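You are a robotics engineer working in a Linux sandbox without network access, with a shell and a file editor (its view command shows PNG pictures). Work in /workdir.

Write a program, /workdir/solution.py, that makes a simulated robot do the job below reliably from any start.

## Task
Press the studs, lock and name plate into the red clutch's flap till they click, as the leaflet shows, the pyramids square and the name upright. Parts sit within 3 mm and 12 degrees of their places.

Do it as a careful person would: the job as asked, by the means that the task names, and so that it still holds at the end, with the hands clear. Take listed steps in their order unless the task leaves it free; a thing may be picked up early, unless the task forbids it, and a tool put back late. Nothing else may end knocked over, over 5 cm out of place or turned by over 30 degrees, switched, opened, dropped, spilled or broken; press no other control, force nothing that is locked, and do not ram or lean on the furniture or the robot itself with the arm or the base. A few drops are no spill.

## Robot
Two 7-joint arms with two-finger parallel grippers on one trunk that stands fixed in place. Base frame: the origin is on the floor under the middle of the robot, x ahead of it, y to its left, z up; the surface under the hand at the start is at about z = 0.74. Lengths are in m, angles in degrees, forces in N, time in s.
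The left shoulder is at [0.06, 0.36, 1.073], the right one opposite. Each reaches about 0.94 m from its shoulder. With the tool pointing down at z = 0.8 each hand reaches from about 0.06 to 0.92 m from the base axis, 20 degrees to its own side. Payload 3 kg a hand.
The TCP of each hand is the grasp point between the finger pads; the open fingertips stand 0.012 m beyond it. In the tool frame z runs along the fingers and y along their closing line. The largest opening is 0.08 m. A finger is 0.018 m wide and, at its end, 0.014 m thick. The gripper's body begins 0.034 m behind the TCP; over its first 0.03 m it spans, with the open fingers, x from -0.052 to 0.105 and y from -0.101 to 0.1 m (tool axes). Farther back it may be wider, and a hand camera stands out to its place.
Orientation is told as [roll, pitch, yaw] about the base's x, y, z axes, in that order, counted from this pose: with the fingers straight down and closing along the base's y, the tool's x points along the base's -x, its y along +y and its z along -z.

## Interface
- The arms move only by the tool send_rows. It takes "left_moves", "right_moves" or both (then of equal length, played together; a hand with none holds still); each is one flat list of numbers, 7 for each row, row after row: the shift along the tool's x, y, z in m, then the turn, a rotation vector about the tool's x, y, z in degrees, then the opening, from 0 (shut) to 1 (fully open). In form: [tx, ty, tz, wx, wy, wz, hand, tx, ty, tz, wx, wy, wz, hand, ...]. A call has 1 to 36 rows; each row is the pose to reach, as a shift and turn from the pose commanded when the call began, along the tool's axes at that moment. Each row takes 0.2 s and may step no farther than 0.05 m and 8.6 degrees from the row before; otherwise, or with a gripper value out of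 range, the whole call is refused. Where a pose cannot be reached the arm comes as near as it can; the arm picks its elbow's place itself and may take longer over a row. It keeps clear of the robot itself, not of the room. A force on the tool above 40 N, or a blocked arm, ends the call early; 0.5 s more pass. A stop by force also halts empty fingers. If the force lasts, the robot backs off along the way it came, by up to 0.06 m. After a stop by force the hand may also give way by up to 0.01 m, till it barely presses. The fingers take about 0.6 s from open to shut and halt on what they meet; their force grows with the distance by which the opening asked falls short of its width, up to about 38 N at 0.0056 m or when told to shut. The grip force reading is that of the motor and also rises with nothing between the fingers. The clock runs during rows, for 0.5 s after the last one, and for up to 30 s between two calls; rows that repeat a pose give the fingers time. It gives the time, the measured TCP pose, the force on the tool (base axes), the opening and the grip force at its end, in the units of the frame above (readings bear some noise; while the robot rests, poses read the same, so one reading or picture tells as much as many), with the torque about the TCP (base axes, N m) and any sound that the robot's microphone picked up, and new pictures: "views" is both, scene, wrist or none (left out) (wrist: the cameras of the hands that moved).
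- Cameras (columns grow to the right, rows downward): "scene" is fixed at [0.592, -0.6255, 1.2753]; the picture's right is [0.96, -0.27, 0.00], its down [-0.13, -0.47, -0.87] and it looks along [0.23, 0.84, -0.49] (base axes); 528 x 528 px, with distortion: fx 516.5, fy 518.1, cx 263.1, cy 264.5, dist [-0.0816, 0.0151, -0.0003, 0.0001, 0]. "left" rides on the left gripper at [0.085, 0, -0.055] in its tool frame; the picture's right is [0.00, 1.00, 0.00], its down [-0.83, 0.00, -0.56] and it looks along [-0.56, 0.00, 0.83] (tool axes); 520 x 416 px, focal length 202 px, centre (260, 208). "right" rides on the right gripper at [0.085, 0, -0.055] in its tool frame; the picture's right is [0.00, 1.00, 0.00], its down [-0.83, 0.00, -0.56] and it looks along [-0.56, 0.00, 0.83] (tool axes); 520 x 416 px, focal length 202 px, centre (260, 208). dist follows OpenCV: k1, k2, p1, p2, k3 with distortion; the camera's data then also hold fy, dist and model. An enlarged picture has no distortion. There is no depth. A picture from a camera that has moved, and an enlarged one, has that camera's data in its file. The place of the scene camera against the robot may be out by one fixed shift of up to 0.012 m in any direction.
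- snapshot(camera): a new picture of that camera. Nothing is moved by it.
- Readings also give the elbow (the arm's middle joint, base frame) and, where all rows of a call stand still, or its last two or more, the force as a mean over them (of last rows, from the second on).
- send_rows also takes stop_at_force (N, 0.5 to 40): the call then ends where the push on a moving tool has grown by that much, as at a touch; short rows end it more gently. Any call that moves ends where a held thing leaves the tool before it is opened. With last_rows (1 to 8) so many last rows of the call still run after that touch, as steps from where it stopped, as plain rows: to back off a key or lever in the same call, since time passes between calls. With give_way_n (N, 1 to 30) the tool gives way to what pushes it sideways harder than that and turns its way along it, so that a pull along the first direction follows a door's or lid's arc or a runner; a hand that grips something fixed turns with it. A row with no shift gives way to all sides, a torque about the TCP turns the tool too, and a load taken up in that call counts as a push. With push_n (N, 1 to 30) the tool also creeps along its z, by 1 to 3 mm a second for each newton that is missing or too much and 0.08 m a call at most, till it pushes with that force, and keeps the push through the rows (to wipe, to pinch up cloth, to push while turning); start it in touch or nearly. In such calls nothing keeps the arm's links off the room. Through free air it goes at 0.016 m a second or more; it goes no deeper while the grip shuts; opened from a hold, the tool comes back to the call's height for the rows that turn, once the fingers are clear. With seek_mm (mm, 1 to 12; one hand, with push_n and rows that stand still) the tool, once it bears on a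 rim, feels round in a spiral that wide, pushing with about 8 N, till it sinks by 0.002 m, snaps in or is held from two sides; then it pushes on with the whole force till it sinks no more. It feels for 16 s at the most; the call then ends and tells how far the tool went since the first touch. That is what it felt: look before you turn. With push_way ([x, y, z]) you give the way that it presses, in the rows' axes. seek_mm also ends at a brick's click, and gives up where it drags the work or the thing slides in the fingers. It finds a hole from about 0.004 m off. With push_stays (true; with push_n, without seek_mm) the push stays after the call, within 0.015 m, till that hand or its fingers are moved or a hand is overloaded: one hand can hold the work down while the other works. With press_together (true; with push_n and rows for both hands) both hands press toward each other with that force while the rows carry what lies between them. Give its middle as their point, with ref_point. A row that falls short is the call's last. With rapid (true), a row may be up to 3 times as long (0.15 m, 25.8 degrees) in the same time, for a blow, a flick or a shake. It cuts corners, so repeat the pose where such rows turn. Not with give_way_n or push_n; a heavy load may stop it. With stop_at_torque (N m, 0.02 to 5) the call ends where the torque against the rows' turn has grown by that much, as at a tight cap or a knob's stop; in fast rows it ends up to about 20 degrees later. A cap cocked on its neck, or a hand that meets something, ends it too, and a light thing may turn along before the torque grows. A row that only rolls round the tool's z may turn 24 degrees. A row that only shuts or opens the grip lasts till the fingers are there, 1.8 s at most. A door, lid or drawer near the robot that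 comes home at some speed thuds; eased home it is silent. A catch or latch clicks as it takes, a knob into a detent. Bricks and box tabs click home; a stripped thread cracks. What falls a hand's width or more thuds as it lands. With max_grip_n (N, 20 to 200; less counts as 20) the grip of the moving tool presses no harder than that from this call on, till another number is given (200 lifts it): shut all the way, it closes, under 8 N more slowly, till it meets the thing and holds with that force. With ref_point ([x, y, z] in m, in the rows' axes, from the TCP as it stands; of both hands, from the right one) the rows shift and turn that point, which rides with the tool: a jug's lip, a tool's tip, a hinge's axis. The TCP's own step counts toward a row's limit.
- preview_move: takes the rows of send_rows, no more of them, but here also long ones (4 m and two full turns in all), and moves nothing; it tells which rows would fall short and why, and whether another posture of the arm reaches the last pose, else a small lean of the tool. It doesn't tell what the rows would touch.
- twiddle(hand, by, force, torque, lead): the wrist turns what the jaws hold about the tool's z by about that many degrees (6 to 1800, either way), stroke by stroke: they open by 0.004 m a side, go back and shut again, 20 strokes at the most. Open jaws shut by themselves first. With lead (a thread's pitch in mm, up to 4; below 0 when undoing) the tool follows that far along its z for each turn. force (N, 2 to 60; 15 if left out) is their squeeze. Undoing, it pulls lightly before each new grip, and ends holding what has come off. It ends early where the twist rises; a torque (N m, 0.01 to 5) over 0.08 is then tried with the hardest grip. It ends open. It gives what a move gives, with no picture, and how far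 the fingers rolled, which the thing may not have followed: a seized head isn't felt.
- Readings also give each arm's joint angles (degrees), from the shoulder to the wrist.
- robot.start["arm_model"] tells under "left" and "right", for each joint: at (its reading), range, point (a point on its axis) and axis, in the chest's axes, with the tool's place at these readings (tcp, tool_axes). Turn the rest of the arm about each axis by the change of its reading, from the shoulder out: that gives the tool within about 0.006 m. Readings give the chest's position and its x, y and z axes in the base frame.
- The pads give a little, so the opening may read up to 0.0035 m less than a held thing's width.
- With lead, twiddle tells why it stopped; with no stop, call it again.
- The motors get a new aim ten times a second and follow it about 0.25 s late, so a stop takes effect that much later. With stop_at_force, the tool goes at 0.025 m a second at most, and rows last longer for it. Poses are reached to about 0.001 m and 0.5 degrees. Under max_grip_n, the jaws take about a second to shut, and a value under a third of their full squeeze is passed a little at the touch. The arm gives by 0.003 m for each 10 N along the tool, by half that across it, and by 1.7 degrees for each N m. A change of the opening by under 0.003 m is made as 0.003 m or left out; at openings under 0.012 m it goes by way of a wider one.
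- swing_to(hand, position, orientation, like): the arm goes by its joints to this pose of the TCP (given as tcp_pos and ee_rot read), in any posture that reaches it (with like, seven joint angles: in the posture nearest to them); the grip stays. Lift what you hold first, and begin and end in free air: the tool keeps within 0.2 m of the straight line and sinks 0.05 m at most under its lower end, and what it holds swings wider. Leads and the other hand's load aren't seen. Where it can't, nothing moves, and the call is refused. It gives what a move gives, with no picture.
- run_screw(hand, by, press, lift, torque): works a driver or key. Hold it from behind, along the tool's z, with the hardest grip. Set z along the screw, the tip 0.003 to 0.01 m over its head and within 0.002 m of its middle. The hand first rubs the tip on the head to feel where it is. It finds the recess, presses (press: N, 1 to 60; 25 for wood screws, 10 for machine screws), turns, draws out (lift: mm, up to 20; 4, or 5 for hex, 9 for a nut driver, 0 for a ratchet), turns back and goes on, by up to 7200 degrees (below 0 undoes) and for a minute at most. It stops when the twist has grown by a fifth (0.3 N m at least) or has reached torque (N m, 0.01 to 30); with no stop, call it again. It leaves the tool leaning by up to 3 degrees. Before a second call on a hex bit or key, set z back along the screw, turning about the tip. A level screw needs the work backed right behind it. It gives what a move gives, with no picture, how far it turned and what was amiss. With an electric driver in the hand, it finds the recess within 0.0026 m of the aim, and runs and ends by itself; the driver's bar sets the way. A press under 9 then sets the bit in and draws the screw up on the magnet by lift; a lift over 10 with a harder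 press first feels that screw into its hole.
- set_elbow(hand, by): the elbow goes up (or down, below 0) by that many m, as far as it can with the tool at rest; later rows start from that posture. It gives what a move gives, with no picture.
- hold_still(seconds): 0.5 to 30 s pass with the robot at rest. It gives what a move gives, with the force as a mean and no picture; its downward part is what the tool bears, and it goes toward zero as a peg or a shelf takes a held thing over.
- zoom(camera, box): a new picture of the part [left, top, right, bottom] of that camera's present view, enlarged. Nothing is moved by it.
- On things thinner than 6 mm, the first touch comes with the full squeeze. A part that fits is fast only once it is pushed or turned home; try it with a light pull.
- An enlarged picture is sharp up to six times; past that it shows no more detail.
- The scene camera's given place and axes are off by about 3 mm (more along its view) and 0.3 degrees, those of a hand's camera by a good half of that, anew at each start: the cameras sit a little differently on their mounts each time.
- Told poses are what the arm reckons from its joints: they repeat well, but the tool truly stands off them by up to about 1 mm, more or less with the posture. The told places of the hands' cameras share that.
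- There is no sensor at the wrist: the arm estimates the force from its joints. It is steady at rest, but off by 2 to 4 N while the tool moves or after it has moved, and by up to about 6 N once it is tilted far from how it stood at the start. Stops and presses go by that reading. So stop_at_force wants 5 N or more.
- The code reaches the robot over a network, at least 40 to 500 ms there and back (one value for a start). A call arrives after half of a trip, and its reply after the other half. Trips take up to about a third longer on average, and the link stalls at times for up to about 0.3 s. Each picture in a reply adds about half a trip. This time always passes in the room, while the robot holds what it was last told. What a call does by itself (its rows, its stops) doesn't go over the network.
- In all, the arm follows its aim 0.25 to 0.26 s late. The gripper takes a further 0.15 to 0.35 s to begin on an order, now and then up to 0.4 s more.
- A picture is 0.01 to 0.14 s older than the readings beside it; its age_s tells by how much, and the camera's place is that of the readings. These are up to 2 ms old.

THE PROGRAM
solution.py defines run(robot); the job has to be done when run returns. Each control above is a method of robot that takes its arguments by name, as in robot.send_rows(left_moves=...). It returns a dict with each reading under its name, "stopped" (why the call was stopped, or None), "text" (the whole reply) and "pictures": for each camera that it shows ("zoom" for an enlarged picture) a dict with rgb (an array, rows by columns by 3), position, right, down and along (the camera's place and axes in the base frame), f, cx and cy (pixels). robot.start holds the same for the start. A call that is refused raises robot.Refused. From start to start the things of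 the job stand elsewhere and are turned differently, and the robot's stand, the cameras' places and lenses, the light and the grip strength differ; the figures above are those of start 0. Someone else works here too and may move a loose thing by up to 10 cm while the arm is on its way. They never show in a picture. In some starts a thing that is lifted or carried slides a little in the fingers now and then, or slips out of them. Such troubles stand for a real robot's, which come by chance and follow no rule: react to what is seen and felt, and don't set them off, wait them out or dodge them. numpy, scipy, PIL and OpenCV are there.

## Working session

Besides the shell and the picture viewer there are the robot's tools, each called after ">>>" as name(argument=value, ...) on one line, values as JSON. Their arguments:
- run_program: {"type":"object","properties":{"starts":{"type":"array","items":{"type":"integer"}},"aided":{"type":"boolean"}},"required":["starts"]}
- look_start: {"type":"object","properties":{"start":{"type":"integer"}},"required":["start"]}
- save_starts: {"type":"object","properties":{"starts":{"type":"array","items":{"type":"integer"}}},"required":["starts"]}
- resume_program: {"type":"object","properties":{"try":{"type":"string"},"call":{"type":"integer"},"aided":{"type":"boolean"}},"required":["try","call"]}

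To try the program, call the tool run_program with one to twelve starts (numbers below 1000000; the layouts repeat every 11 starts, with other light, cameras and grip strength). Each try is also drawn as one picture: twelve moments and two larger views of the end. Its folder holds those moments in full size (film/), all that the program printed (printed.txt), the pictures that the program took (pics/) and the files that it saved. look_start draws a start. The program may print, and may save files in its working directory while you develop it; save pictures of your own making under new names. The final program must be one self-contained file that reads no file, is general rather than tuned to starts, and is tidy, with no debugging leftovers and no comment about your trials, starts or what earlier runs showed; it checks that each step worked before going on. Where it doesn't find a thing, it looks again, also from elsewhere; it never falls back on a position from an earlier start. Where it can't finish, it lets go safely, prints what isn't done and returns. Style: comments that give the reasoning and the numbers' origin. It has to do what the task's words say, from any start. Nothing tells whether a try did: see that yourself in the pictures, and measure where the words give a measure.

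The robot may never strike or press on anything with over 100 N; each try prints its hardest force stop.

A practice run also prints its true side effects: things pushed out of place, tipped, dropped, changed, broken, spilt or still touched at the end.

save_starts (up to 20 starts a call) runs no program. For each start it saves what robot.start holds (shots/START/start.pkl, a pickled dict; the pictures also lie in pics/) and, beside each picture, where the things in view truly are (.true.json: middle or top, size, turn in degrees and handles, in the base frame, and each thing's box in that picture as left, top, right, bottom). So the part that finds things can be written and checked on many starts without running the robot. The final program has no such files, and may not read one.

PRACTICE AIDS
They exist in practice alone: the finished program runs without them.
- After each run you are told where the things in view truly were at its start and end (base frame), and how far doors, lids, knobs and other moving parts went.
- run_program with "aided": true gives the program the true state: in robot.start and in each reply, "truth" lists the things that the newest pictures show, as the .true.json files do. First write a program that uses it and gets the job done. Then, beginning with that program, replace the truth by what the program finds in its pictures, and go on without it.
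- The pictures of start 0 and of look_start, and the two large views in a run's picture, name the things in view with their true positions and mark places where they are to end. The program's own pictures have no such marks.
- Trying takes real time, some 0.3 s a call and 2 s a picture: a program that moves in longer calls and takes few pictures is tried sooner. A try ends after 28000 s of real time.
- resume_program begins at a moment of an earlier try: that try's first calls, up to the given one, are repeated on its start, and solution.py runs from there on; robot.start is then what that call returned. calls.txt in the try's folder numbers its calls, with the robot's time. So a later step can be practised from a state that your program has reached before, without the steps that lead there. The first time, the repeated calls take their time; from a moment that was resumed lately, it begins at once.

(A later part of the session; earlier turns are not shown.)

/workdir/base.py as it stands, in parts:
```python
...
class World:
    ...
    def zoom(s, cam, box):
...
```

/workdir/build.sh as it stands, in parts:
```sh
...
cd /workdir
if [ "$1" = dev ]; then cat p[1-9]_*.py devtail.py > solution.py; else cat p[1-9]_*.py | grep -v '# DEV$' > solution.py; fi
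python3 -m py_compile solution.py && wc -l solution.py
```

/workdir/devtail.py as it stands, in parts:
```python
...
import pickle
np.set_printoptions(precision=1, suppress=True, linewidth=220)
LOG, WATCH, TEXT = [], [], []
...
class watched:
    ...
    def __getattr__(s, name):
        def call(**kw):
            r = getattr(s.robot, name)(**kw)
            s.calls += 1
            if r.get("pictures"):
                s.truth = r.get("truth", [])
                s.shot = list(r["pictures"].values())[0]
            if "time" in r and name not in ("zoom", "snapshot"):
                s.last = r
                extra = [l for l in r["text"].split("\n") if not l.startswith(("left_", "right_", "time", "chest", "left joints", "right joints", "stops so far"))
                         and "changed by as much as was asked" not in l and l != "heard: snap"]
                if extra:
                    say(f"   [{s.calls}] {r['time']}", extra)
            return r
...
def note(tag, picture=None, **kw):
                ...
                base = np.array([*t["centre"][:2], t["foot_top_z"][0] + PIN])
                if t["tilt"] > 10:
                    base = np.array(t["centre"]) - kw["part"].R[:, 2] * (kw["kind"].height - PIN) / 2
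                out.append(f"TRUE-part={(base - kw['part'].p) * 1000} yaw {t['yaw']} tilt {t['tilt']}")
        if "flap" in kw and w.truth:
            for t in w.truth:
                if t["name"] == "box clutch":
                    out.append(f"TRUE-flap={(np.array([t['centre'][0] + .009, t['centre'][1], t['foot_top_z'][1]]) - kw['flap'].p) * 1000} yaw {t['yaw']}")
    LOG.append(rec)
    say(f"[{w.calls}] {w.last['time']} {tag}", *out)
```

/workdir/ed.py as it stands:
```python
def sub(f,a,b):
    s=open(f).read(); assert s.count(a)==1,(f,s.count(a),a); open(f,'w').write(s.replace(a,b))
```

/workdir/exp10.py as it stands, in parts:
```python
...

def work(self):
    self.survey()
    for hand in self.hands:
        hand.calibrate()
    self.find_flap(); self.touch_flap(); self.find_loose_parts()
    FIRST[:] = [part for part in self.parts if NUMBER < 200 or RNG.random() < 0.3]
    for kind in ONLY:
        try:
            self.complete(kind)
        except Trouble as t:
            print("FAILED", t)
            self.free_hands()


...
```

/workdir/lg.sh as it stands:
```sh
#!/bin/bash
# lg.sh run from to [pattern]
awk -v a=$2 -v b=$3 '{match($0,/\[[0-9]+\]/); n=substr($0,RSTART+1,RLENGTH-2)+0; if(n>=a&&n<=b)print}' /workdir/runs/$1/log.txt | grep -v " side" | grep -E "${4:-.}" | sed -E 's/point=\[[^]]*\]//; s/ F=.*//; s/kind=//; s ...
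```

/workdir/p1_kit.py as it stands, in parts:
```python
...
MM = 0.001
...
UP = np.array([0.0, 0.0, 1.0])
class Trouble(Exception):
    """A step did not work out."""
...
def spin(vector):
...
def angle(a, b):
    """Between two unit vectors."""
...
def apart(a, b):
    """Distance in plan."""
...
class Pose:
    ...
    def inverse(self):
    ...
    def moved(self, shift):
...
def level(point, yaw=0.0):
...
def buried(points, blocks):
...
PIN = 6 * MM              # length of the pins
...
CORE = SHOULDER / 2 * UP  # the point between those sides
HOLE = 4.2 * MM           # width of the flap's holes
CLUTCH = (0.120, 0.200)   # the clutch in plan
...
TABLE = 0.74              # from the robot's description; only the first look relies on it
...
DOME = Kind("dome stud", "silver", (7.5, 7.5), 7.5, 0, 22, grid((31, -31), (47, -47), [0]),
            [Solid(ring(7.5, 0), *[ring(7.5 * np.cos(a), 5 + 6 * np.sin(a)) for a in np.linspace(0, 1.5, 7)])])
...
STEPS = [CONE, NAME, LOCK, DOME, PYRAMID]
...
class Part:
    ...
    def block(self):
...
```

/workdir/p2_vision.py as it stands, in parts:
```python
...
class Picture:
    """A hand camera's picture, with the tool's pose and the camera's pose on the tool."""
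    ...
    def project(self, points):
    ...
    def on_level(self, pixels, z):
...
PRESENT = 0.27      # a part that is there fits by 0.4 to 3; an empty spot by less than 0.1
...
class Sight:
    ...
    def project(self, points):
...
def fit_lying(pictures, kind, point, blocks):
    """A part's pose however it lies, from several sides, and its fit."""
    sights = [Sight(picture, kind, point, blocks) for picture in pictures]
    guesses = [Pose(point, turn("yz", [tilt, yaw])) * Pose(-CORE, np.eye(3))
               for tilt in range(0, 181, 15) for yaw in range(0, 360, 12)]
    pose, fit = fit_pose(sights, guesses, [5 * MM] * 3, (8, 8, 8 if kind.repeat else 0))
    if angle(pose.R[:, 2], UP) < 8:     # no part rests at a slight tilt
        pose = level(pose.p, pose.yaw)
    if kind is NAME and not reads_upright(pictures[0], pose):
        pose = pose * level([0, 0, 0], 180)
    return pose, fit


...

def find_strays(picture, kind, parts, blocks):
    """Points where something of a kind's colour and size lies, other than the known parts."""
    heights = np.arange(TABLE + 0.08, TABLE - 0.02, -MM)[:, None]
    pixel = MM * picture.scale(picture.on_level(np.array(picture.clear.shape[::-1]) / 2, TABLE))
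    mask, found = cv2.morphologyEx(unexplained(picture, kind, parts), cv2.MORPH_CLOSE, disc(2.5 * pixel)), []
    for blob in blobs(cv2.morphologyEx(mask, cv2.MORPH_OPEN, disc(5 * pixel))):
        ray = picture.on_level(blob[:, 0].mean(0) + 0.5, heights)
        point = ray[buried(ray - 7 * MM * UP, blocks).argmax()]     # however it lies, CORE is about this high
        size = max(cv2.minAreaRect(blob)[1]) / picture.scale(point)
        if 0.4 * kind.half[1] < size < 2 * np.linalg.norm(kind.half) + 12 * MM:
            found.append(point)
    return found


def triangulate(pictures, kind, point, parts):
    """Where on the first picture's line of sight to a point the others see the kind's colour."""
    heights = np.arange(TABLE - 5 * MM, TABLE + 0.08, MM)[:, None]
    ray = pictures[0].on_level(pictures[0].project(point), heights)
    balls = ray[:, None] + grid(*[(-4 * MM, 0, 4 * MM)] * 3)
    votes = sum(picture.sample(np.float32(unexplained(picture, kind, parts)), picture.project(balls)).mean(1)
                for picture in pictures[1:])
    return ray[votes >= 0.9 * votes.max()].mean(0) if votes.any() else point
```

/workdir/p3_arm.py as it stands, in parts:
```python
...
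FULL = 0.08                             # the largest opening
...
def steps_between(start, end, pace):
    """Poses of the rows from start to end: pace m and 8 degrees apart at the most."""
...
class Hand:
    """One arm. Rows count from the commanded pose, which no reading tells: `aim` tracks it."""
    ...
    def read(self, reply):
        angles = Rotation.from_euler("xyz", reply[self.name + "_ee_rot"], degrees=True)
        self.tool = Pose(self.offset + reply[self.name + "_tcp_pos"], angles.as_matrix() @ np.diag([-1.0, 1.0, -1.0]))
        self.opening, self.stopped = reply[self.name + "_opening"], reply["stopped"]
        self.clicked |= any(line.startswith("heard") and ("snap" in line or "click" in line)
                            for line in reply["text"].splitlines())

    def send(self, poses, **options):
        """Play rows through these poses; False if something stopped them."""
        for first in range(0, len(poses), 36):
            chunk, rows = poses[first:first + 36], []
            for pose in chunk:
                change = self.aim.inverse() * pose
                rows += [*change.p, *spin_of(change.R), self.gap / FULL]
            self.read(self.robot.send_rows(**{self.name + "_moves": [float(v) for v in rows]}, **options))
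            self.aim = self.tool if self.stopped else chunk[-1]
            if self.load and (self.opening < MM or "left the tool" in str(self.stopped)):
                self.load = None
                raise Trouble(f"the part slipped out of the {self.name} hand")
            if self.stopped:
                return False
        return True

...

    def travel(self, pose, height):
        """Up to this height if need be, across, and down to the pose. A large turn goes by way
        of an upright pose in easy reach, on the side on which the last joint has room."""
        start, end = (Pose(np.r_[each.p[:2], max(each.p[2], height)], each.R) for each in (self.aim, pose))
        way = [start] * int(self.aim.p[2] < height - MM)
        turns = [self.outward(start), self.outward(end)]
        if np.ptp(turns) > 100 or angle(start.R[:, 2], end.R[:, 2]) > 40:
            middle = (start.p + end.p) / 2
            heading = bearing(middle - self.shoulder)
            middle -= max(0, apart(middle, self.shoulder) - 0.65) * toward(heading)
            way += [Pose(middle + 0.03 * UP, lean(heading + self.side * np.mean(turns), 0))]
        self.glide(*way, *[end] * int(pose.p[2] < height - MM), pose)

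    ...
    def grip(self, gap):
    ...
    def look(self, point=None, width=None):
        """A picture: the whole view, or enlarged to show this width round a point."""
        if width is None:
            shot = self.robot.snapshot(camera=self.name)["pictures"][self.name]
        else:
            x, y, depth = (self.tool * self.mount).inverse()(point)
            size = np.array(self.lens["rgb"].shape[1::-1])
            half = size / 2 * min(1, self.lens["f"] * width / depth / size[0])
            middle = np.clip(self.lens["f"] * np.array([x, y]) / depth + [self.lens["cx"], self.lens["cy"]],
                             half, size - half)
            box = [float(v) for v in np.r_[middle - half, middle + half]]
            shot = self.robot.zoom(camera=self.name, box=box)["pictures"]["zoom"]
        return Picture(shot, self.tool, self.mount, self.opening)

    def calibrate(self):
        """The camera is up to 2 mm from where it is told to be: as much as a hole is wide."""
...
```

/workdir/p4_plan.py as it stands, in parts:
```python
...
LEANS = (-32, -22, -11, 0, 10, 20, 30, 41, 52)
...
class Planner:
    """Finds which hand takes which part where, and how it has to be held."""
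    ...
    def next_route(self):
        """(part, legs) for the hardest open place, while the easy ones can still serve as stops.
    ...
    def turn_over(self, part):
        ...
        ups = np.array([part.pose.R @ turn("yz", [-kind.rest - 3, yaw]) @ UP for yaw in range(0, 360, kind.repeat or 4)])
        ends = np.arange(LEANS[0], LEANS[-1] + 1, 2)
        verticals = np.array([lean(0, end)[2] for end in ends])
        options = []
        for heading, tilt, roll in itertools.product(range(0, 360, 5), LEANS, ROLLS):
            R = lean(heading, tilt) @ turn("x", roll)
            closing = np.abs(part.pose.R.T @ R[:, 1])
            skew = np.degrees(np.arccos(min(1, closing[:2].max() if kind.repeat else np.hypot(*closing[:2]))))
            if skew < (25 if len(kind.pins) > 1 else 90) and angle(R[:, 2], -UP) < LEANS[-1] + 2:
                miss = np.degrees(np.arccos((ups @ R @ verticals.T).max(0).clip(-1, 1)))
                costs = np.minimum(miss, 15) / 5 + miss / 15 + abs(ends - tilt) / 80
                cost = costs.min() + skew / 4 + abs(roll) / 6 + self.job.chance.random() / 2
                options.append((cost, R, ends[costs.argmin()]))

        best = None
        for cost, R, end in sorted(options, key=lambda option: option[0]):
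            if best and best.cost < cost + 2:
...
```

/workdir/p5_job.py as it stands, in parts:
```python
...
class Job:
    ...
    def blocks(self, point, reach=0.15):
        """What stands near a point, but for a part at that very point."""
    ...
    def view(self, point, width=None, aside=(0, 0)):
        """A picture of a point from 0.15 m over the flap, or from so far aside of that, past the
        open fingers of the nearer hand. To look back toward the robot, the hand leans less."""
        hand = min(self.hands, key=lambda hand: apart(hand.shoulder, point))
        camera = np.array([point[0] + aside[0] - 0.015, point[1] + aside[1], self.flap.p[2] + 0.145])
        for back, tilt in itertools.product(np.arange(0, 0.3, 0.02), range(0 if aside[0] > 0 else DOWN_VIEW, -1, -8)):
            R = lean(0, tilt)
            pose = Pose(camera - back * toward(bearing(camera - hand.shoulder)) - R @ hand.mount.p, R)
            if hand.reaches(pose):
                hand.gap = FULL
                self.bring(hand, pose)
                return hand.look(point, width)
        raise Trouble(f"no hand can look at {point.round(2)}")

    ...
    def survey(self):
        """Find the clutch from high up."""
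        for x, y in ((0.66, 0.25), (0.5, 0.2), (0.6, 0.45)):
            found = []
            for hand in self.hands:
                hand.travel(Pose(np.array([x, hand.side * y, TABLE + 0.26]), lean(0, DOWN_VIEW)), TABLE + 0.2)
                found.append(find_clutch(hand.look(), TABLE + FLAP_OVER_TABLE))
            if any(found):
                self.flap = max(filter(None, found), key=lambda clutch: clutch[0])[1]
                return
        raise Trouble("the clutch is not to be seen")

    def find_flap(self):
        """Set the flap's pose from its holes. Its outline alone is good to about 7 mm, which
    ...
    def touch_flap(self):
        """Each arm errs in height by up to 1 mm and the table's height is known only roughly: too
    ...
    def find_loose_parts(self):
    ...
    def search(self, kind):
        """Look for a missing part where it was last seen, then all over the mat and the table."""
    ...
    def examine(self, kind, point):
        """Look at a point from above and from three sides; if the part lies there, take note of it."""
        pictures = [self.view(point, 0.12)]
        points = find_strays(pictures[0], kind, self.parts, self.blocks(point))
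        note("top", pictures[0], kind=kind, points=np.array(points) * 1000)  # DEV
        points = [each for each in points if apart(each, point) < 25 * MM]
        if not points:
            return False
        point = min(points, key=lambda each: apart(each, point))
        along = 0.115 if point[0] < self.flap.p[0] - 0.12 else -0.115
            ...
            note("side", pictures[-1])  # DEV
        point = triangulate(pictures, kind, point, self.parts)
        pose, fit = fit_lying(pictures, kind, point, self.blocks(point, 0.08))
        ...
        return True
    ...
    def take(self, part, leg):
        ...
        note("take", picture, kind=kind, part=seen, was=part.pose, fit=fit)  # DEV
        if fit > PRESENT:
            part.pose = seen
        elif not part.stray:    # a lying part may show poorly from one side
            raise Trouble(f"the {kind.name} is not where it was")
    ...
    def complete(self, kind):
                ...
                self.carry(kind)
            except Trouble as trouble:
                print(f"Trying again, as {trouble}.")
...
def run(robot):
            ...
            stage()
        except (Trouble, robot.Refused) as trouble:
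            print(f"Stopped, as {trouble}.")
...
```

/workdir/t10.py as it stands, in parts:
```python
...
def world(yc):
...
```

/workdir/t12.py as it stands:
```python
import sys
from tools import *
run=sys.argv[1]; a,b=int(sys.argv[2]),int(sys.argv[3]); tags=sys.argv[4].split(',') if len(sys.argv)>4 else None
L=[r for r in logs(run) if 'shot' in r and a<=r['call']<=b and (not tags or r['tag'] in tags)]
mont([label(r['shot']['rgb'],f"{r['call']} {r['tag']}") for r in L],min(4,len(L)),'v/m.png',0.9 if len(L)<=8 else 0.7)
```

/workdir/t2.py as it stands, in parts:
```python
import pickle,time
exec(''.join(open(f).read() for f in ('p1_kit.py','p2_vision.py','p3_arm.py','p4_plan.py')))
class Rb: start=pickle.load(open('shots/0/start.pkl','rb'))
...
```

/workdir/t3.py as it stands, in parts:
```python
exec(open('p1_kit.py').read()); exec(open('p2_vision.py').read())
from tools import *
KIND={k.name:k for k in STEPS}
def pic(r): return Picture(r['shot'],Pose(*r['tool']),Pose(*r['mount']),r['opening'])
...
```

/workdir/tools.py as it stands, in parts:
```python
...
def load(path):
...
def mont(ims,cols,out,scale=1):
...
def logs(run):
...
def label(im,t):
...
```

```bash
cd /workdir && python3 - <<'E'
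from ed import sub
sub('devtail.py','''    LOG.append(rec)
''','''    LOG.append(rec)
    rec["q"] = [w.last[h + "_joint angles"] for h in ("left", "right")]
''')
sub('devtail.py','''                s.last = r
''','''                s.last = r
                open("q.txt", "a").write(f"{s.calls} {name} " + " | ".join(f"{r[h + '_tcp_pos']} {r[h + '_ee_rot']} {r[h + '_joint angles']}" for h in ("left", "right")) + "\\n")
''')
E
cat > solution.py <<'E'
import numpy as np
def run(robot):
    s=robot.start
    def show(t,r): print(t,r["time"],r["right_tcp_pos"],r["right_ee_rot"],r["right_joint angles"],r["right_elbow"],r["stopped"],[l for l in r["text"].split("\n") if not l.startswith(("left","right_","time","chest"))])
    show("start",s)
    print("left",s["left_tcp_pos"],s["left_ee_rot"],s["left_joint angles"])
    from scipy.spatial.transform import Rotation
    R=Rotation.from_euler("xyz",s["right_ee_rot"],degrees=True).as_matrix()@np.diag([-1,1,-1.])
    d=R.T@np.array([-0.1,0,0.17])
    r=robot.send_rows(right_moves=[float(v) for k in range(1,7) for v in [*(d*k/6),0,0,0,1]]); show("up",r)
    for like in ([22.7,-3.4,4.5,118.6,0.3,64.9,27.1],[0,0,0,110,0,50,-180]):
        try:
            r=robot.swing_to(hand="right",position=[0.62,-0.36,1.0],orientation=[0,0,180],like=like); show("swing",r)
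        except robot.Refused as e: print("refused",e)
E
```

```text
(no output)
```

>>> resume_program(try="028_start18", call=71)

```text
start 18: the program ran to its end; ended at 133 s after 3 calls; force stops 0; side effects: none; picture: runs/029_start18/film.png
truly, at the start (base frame, m): pyramid stud middle [0.771, 0.326, 0.767], turned -90.0 degrees; pyramid stud middle [0.771, 0.28, 0.767], turned -90.0 degrees; pyramid stud middle [0.771, 0.234, 0.767], turned -90.0 degrees; pyramid stud middle [0.771, 0.188, 0.767], turned -90.0 degrees; dome stud middle [0.771, -0.144, 0.767], turned -90.0 degrees; dome stud middle [0.771, -0.19, 0.767], turned -90.0 degrees; dome stud middle [0.771, -0.236, 0.767], turned -90.0 degrees; dome stud middle [0.771, -0.282, 0.767], turned -90.0 degrees; cone stud middle [0.851, 0.293, 0.768], turned -90.0 degrees; cone stud middle [0.851, 0.247, 0.768], turned -90.0 degrees; cone stud middle [0.851, 0.201, 0.768], turned -90.0 degrees; turn lock middle [0.851, -0.167, 0.77], turned -90.0 degrees; name plate middle [0.851, -0.253, 0.764], turned -90.0 degrees; box clutch middle [0.786, 0.022, 0.771], turned -90.0 degrees; clutch board middle [0.826, 0.022, 0.752], turned -90.0 degrees
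truly, at the end (base frame, m): pyramid stud middle [0.771, 0.326, 0.767], turned -90.0 degrees; pyramid stud middle [0.771, 0.28, 0.767], turned -90.0 degrees; pyramid stud middle [0.771, 0.234, 0.767], turned -90.0 degrees; pyramid stud middle [0.771, 0.188, 0.767], turned -90.0 degrees; dome stud middle [0.771, -0.144, 0.767], turned -90.0 degrees; dome stud middle [0.772, -0.191, 0.767], turned -90.0 degrees; dome stud middle [0.763, 0.069, 0.793], turned -154.0 degrees; dome stud middle [0.771, -0.282, 0.767], turned -90.0 degrees; cone stud middle [0.851, 0.293, 0.768], turned -90.0 degrees; cone stud middle [0.851, 0.247, 0.768], turned -90.0 degrees; cone stud middle [0.851, 0.201, 0.768], turned -90.0 degrees; turn lock middle [0.851, -0.167, 0.77], turned -90.0 degrees; name plate middle [0.851, -0.253, 0.764], turned -90.0 degrees; parcel scale switch middle [0.75, -0.704, 0.945], turned to -7.0 degrees (shut -7.0, open 7.0)
truly, parts that move: parcel scale switch turns from -7 (shut) to 7 (open) degrees: -7 at the start, -7 to -7 on the way, -7 at the end
start 122.2 [0.6913, -0.3098, 0.8593] [0.0, 21.8, -176.8] [13.4, 44.6, -14.8, 82.6, -161.9, -32.9, -11.8] [0.336, -0.316, 1.2419] None ['right hand out of reach, approached as far as the arm can: row 1 (row 1: joint 5, 6 at its end (1 is at the shoulder); short by 0.025 m and 1.0 degrees)', "right joints allow a turn about the tool's z of: [130.0, -190.0]"]
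left [0.5551, 0.4022, 0.9316] [-0.1, 19.8, 180.0] [-81.5, -0.5, 77.7, 150.3, 9.4, 10.2, -192.7]
up 124.1 [0.6564, -0.3096, 0.9145] [-0.1, 22.6, -176.9] [16.3, 33.3, -16.9, 93.6, -163.0, -32.5, -11.9] [0.2962, -0.3161, 1.2939] None ['right hand out of reach, approached as far as the arm can: row 3 (row 3: joint 5, 6 at its end (1 is at the shoulder); short by 0.033 m and 1.0 degrees)', "right joints allow a turn about the tool's z of: [130.0, -190.0]"]
swing 128.7 [0.6199, -0.3599, 0.9998] [-0.1, 0.0, 179.9] [106.5, -75.2, -80.3, 115.3, -72.3, 92.1, -136.5] [0.2241, -0.6259, 1.1669] None []
swing 133.4 [0.62, -0.36, 0.9993] [-0.1, 0.2, -179.9] [-3.5, 6.5, 3.6, 121.5, -0.4, 51.8, -179.8] [0.178, -0.362, 1.378] None []
```

```bash
cd /workdir
python3 - <<'E'
import pickle
s=pickle.load(open('/workdir/shots/0/start.pkl','rb'))
print(s['arm_model']['left']['range'])
exec(open('/workdir/t3.py').read().split("def cases")[0])
ims=[]
for run,a,b,tags in (('028_start20',67,73,('lying','take','gripped')),('028_start21',107,117,('top','side','take')),('028_start1',222,230,('top','side'))):
    for r in logs(run):
        if a<=r['call']<=b and r['tag'] in tags and 'shot' in r:
            im=r['shot']['rgb'].copy(); p=pic(r)
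            for key,col in (('was',(255,0,255)),('part',(0,255,255))):
                if key in r:
                    for solid in KIND[r['kind']].solids: cv2.polylines(im,[cv2.convexHull((16*p.project(Pose(*r[key])(solid.points))).astype(np.int32))],True,col,1,cv2.LINE_AA,4)
            ims.append(label(im,f"{run[9:]}:{r['call']} {r['tag']}"))
mont(ims,4,'v/m.png',0.7)
E
```

```text
[[-164.0, 164.0], [-99.0, 99.0], [-164.0, 164.0], [6.0, 174.0], [-164.0, 164.0], [-33.0, 179.0], [-209.0, 119.0]]
```

View /workdir/v/m.png

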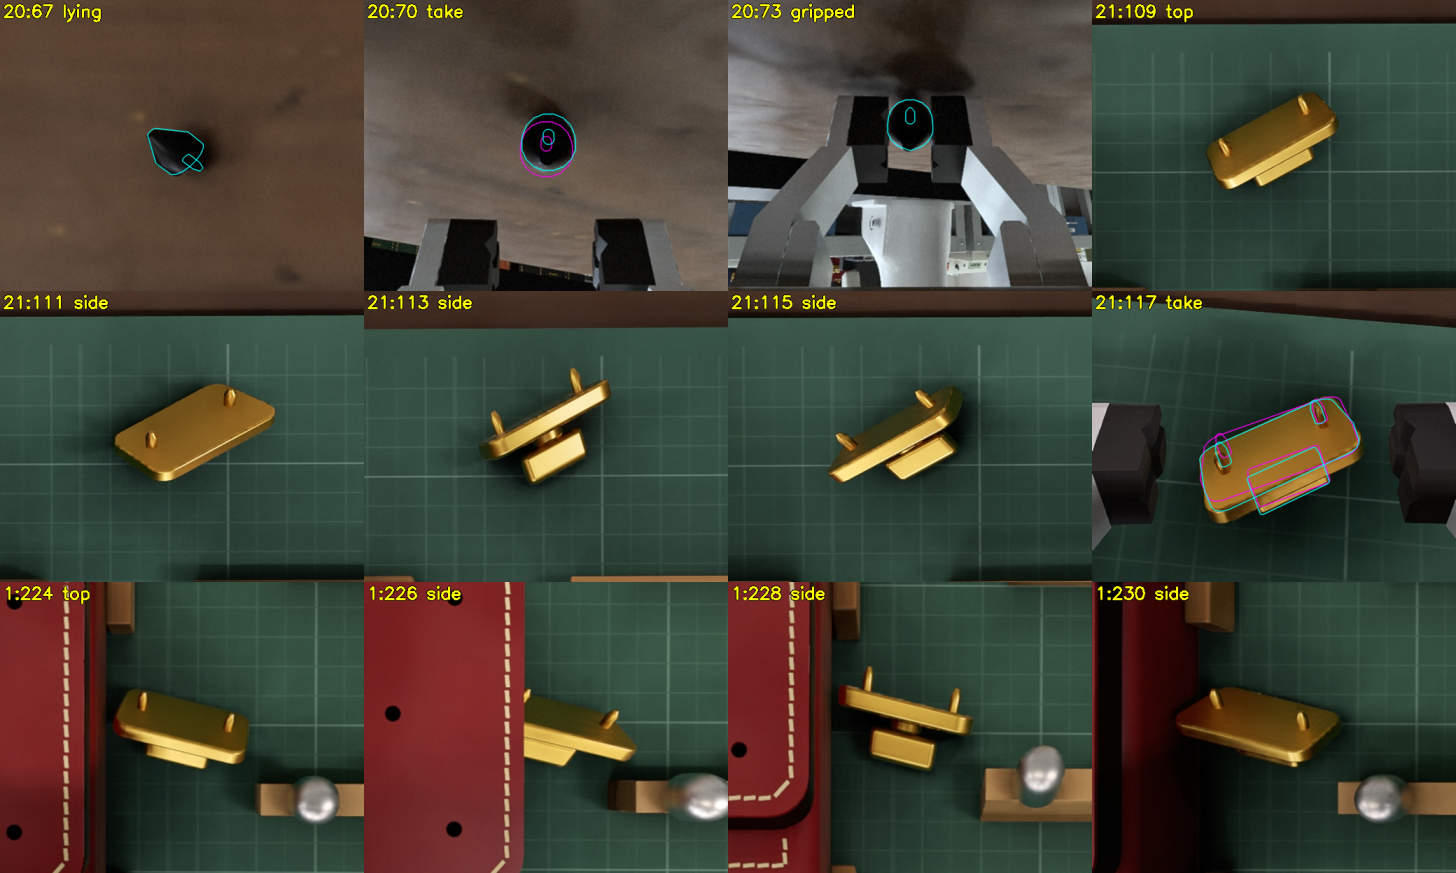

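```bash
cd /workdir && grep -h " lying" runs/02[48]_*/log.txt | python3 -c "
import sys,re,numpy as np
rows=[]
for l in sys.stdin:
    m=re.search(r'kind=(\w+).*part=\[([^]]*)\].*point=\[([^]]*)\] tilt=([\d.]+) fit=([-\d.]+) TRUE-part=\[([^]]*)\] yaw \S+ tilt (\d+)',l)
    if not m: continue
    k,p,q,t,f,e,T=m.groups(); p,q,e=[np.array(x.split(),float) for x in (p,q,e)]
    rows.append((k,int(T),float(t),p+e-q,e,float(f)))
np.set_printoptions(precision=1,suppress=True)
import collections
G=collections.defaultdict(list)
for r in rows: G[r[0],round(r[1]/5)*5].append(r)
for k in sorted(G):
    R=G[k]; d=np.array([r[3] for r in R]); e=np.array([r[4] for r in R])
    print(k,len(R),'base-point z',d[:,2].min().round(1),d[:,2].max().round(1),'xy',np.hypot(*d[:,:2].T).max().round(1),'| err max',np.abs(e).max(0),'tilt err',round(max(abs(r[1]-r[2]) for r in R),1),'fit',min(r[5] for r in R))
"
```

```text
('cone', 0) 8 base-point z -3.5 -1.0 xy 1.9 | err max [0.9 1.2 1.2] tilt err 0.0 fit 1.06
('cone', 45) 7 base-point z -3.5 -0.5 xy 5.2 | err max [1.3 1.7 1.2] tilt err 1.1 fit 0.94
('cone', 90) 1 base-point z 0.9 0.9 xy 6.1 | err max [0.5 1.7 0.3] tilt err 1.0 fit 1.37
('cone', 125) 19 base-point z 1.9 7.3 xy 3.8 | err max [0.9 1.1 1.2] tilt err 4.4 fit 1.04
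('dome', 0) 34 base-point z -8.0 -6.0 xy 1.6 | err max [1.4 1.6 1.7] tilt err 0.0 fit 0.49
('dome', 40) 7 base-point z -5.8 -4.0 xy 2.7 | err max [0.5 1.4 1.3] tilt err 15.0 fit 0.62
('dome', 90) 7 base-point z -3.3 -2.0 xy 4.3 | err max [1.2 1.5 1.5] tilt err 5.3 fit 0.47
('dome', 110) 2 base-point z -2.0 -1.7 xy 5.0 | err max [0.7 0.6 1.3] tilt err 1.0 fit 0.55
('dome', 160) 3 base-point z -0.6 0.4 xy 0.5 | err max [0.4 0.6 1.2] tilt err 1.6 fit 0.77
('dome', 180) 2 base-point z 1.0 2.0 xy 1.1 | err max [0.9 0.1 0.5] tilt err 2.1 fit 0.71
('name', 0) 2 base-point z -6.7 -5.6 xy 2.4 | err max [0.4 0.7 1.3] tilt err 0.0 fit 2.49
('name', 40) 7 base-point z -3.6 1.6 xy 5.9 | err max [1.2 1.2 0.9] tilt err 3.4 fit 2.13
('name', 90) 2 base-point z -6.5 -3.5 xy 2.6 | err max [0.5 1.1 0.3] tilt err 1.2 fit 1.32
('name', 180) 8 base-point z 0.5 2.0 xy 1.1 | err max [0.6 0.9 0.9] tilt err 3.9 fit 2.67
('pyramid', 0) 10 base-point z -6.0 0.5 xy 4.8 | err max [1.2 1.  2.1] tilt err 0.0 fit 1.52
('pyramid', 45) 6 base-point z -4.8 -2.3 xy 1.8 | err max [1.1 0.6 1. ] tilt err 2.4 fit 1.62
('pyramid', 90) 1 base-point z -2.5 -2.5 xy 4.3 | err max [0.3 0.8 0.9] tilt err 0.3 fit 1.73
('pyramid', 135) 3 base-point z 0.0 0.8 xy 2.6 | err max [0.7 0.7 0.4] tilt err 1.6 fit 1.42
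('turn', 0) 4 base-point z -2.5 0.9 xy 1.1 | err max [0.5 1.  1.2] tilt err 0.0 fit 3.16
('turn', 5) 1 base-point z 1.7 1.7 xy 0.7 | err max [0.4 0.  0.5] tilt err 4.0 fit 3.34
('turn', 25) 2 base-point z -4.4 -4.4 xy 1.5 | err max [0.3 0.6 0.4] tilt err 0.7 fit 2.89
('turn', 125) 9 base-point z 5.2 13.5 xy 3.6 | err max [1.8 0.5 5.9] tilt err 9.6 fit 1.47
```

```bash
cd /workdir && python3 - <<'E'
from ed import sub
# vision
sub('p2_vision.py','''def triangulate(pictures, kind, point, parts):
    """Where on the first picture's line of sight to a point the others see the kind's colour."""
    heights = np.arange(TABLE - 5 * MM, TABLE + 0.08, MM)[:, None]
    ray = pictures[0].on_level(pictures[0].project(point), heights)
''','''def triangulate(pictures, kind, point, parts, blocks):
    """Where on the first picture's line of sight to a point the others see the kind's colour,
    no lower than a part can lie on the table, the mat or the clutch."""
    ray = line_of_sight(pictures[0], pictures[0].project(point))
    ray = ray[~buried(ray - LYING * UP, [block for block in blocks if min(block.half) > 0.05])]
''')
sub('p2_vision.py','''def find_strays(picture, kind, parts, blocks):''','''def line_of_sight(picture, pixel):
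    return picture.on_level(pixel, np.arange(TABLE + 0.08, TABLE - 0.02, -MM)[:, None])


def find_strays(picture, kind, parts, blocks):''')
sub('p2_vision.py','''    heights = np.arange(TABLE + 0.08, TABLE - 0.02, -MM)[:, None]
    pixel =''','''    pixel =''')
sub('p2_vision.py','''        ray = picture.on_level(blob[:, 0].mean(0) + 0.5, heights)
        point = ray[buried(ray - 7 * MM * UP, blocks).argmax()]     # however it lies, CORE is about this high
''','''        ray = line_of_sight(picture, blob[:, 0].mean(0) + 0.5)
        point = ray[buried(ray - LYING * UP, blocks).argmax()]
''')
sub('p1_kit.py','''HOLE = 4.2''','''LYING = 7 * MM            # how high that point is, to within 5 mm, however a part lies
HOLE = 4.2''')
sub('p2_vision.py','''    if angle(pose.R[:, 2], UP) < 8:     # no part rests at a slight tilt
        pose = level(pose.p, pose.yaw)
''','''    tilt = angle(pose.R[:, 2], UP)
    if tilt < 8:        # no part rests at a slight tilt
        pose = level(pose.p, pose.yaw)
    elif kind is DOME and abs(tilt - kind.rest) < 18:       # a dome shows its tilt poorly
        axis = np.cross(UP, pose.R[:, 2]) / np.sin(np.radians(tilt))
        pose = Pose(pose(CORE), spin(axis * (kind.rest - tilt)) @ pose.R) * Pose(-CORE, np.eye(3))
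''')
sub('p5_job.py','''point = triangulate(pictures, kind, point, self.parts)''','''point = triangulate(pictures, kind, point, self.parts, self.blocks(point))''')
sub('p5_job.py','''        if fit > PRESENT:
            part.pose = seen
''','''        if fit > PRESENT and part.stray:    # its height is unsure too: shift it across the line of sight
            ray = part.pose.p - picture.camera.p
            part.pose = seen.moved(ray * (ray @ (part.pose.p - seen.p)) / (ray @ ray))
        elif fit > PRESENT:
            part.pose = seen
''')
# planner
sub('p4_plan.py','''            if skew < (25 if len(kind.pins) > 1 else 90) and angle(R[:, 2], -UP) < LEANS[-1] + 2:''','''            if angle(R[:, 2], -UP) < LEANS[-1] + 2:''')
# arm
sub('p3_arm.py','''        self.opening, self.stopped = reply[self.name + "_opening"], reply["stopped"]
''','''        self.opening, self.joints = reply[self.name + "_opening"], reply[self.name + "_joint angles"]
        self.stopped = reply["stopped"]
''')
sub('p3_arm.py','''    def send(self, poses, **options):''','''    def call(self, control, **arguments):
        try:
            return getattr(self.robot, control)(**arguments)
        except self.robot.Refused as refusal:
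            raise Trouble(f"{control} was refused: {refusal}") from refusal

    def send(self, poses, **options):''')
sub('p3_arm.py','''self.robot.send_rows(**{self.name''','''self.call("send_rows", **{self.name''')
sub('p3_arm.py','''self.robot.snapshot(camera=self.name)''','''self.call("snapshot", camera=self.name)''')
sub('p3_arm.py','''self.robot.zoom(camera=self.name, box=box)''','''self.call("zoom", camera=self.name, box=box)''')
sub('p3_arm.py','''    def travel(self, pose, height):''','''    def untwist(self):
        """Passing close to straight, the wrist may flip over: joint 5 goes half round, and then
        joint 6 runs into its stop. Rows can't undo that; a swing high over the table does."""
        if abs(self.joints[4]) > 130:
            note("untwist", hand=self.name, q=self.joints)  # DEV
            self.send(steps_between(self.aim, Pose(np.r_[self.aim.p[:2], TABLE + 0.28], self.aim.R), 0.04))
            self.read(self.call("swing_to", hand=self.name, position=[0.62, 0.32 * self.side, TABLE + 0.28],
                                orientation=[0, 0, 180], like=[0, 0, 0, 120, 0, 50, -180]))
            self.aim = self.tool

    def travel(self, pose, height):''')
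sub('p3_arm.py','''        start, end = (Pose(np.r_[each.p[:2]''','''        self.untwist()
        start, end = (Pose(np.r_[each.p[:2]''')
# job
sub('p5_job.py','''                hand.travel(Pose(np.array([x, hand.side * y''','''                hand.gap = FULL
                hand.travel(Pose(np.array([x, hand.side * y''')
sub('p5_job.py','''    def work(self):
        self.survey()
        for hand in self.hands:
            hand.calibrate()
        self.find_flap()
        self.touch_flap()
        self.find_loose_parts()
        for kind''','''    def prepare(self):
        for _ in range(3):
            try:
                self.survey()
                for hand in self.hands:
                    hand.calibrate()
                self.find_flap()
                self.touch_flap()
                self.find_loose_parts()
                return
            except Trouble as trouble:
                print(f"Trying again, as {trouble}.")
        raise Trouble("the clutch could not be measured")

    def work(self):
        self.prepare()
        for kind''')
sub('p5_job.py','''except (Trouble, robot.Refused) as trouble''','''except Trouble as trouble''')
sub('exp10.py','''    self.survey()
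    for hand in self.hands:
        hand.calibrate()
    self.find_flap(); self.touch_flap(); self.find_loose_parts()
''','''    self.prepare()
''')
sub('devtail.py','precision=1, suppress','precision=1, suppress')
E
cat > t15.py <<'E'
# refit logged examinations with the present code
exec(open('t10.py').read().split("if __name__")[0])
from tools import *
KIND={k.name:k for k in STEPS}
def pic(r): return Picture(r['shot'],Pose(*r['tool']),Pose(*r['mount']),r['opening'])
for a in sys.argv[1:]:
    run,call=a.split(':'); call=int(call); L=logs(run)
    i=[k for k,r in enumerate(L) if r['tag']=='lying' and r['call']==call][0]; r=L[i]; kind=KIND[r['kind']]
    P=[pic(x) for x in L[i-4:i]]; flap=[x for x in L[:i] if x['tag']=='flap'][-1]['flap']
    job=world(flap[0][1]); job.flap=Pose(*flap)
    job.parts=[p for p in job.parts if any(apart(t['centre'],p.pose.p)<.004 for x in L[i-5:i] if 'truth' in x for t in x['truth'] if t['name']==p.kind.name)]
    point=min(L[i-4]['points']/1000,key=lambda q:apart(q,r['part'][0]))
    point=triangulate(P,kind,point,job.parts,job.blocks(point))
    pose,fit=fit_lying(P,kind,point,job.blocks(point,.08))
    t=min([t for t in r['truth'] if t['name']==kind.name],key=lambda t:apart(t['centre'],pose.p))
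    print(a,point*1000,'err',(np.array(t['centre'])-pose([0,0,(kind.height-PIN)/2]))*1000,'tilt',round(angle(pose.R[:,2],UP),1),t['tilt'],'fit',round(fit,2))
    p=Part(kind,pose,stray=True); job.parts.append(p); t0=time.time(); _,legs=Planner(job,kind).next_route(); l=legs[0]
    print('   ',l and (l.hand.name,round(l.cost,1),l.place is not None,round(l.width*1000),l.grip.inverse()(CORE)*1000),round(time.time()-t0))
E
python3 t15.py 028_start21:115 028_start1:230 028_start18:52 024_start1:86 024_start6:188 024_start6:164
```

```text
028_start21:115 [ 904.7 -127.9  761.5] err [-0.  -0.6  0.1] tilt 125.4 127 fit 2.0
    ('right', np.float64(13.1), False, 44, array([-6.7,  0.2,  8.3])) 0
028_start1:230 [793.5  -4.2 763.5] err [-0.8  0.3 -0.1] tilt 126.2 127 fit 1.95
    ('right', np.float64(25.4), False, 29, array([3. , 0.9, 7.5])) 3
028_start18:52 [679.9 -74.6 750.5] err [ 0.1  0.7 -1. ] tilt 41.8 40 fit 0.69
    ('right', np.float64(8.6), False, 16, array([ 6. , -0.2,  7.5])) 3
024_start1:86 [821.8  -8.7 766. ] err [ 0.5  0.2 -0.2] tilt 0.0 4 fit 3.05
    ('right', np.float64(13.5), False, 29, array([0.3, 0. , 8.1])) 1
024_start6:188 [818.2  13.5 764. ] err [-0.4  0.6 -1. ] tilt 161.8 161 fit 0.76
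    None 3
024_start6:164 [815.3   2.3 763. ] err [0.1 0.2 0. ] tilt 87.6 90 fit 0.62
    ('left', np.float64(11.5), False, 15, array([ 6.5, -0.5, 10.1])) 1
```

```bash
cd /workdir && ls && cat build.sh && wc -l p*.py devtail.py exp10.py
```

```text
__pycache__
all.pkl
base.py
build.sh
cal0.py
cal1.py
cal2.py
devtail.py
ed.py
exp1.py
exp10.py
exp2.py
exp3.py
exp4.py
exp5.py
exp6.py
exp7.py
exp8.py
exp9.py
lg.sh
mont.py
old
p1_kit.py
p2_vision.py
p3_arm.py
p4_plan.py
p5_job.py
pics
runs
shots
solution.py
st1.py
start0
stray.py
t1.py
t10.py
t11.py
t12.py
t13.py
t14.py
t15.py
t2.py
t3.py
t4.py
t5.py
t6.py
t7.py
t8.py
t9.py
tools.py
v
#!/bin/bash
# build.sh dev -> solution.py with logging; build.sh -> the clean program
cd /workdir
if [ "$1" = dev ]; then cat p[1-9]_*.py devtail.py > solution.py; else cat p[1-9]_*.py | grep -v '# DEV$' > solution.py; fi
python3 -m py_compile solution.py && wc -l solution.py
  244 p1_kit.py
  395 p2_vision.py
  156 p3_arm.py
  153 p4_plan.py
  412 p5_job.py
   76 devtail.py
   42 exp10.py
 1478 total
```

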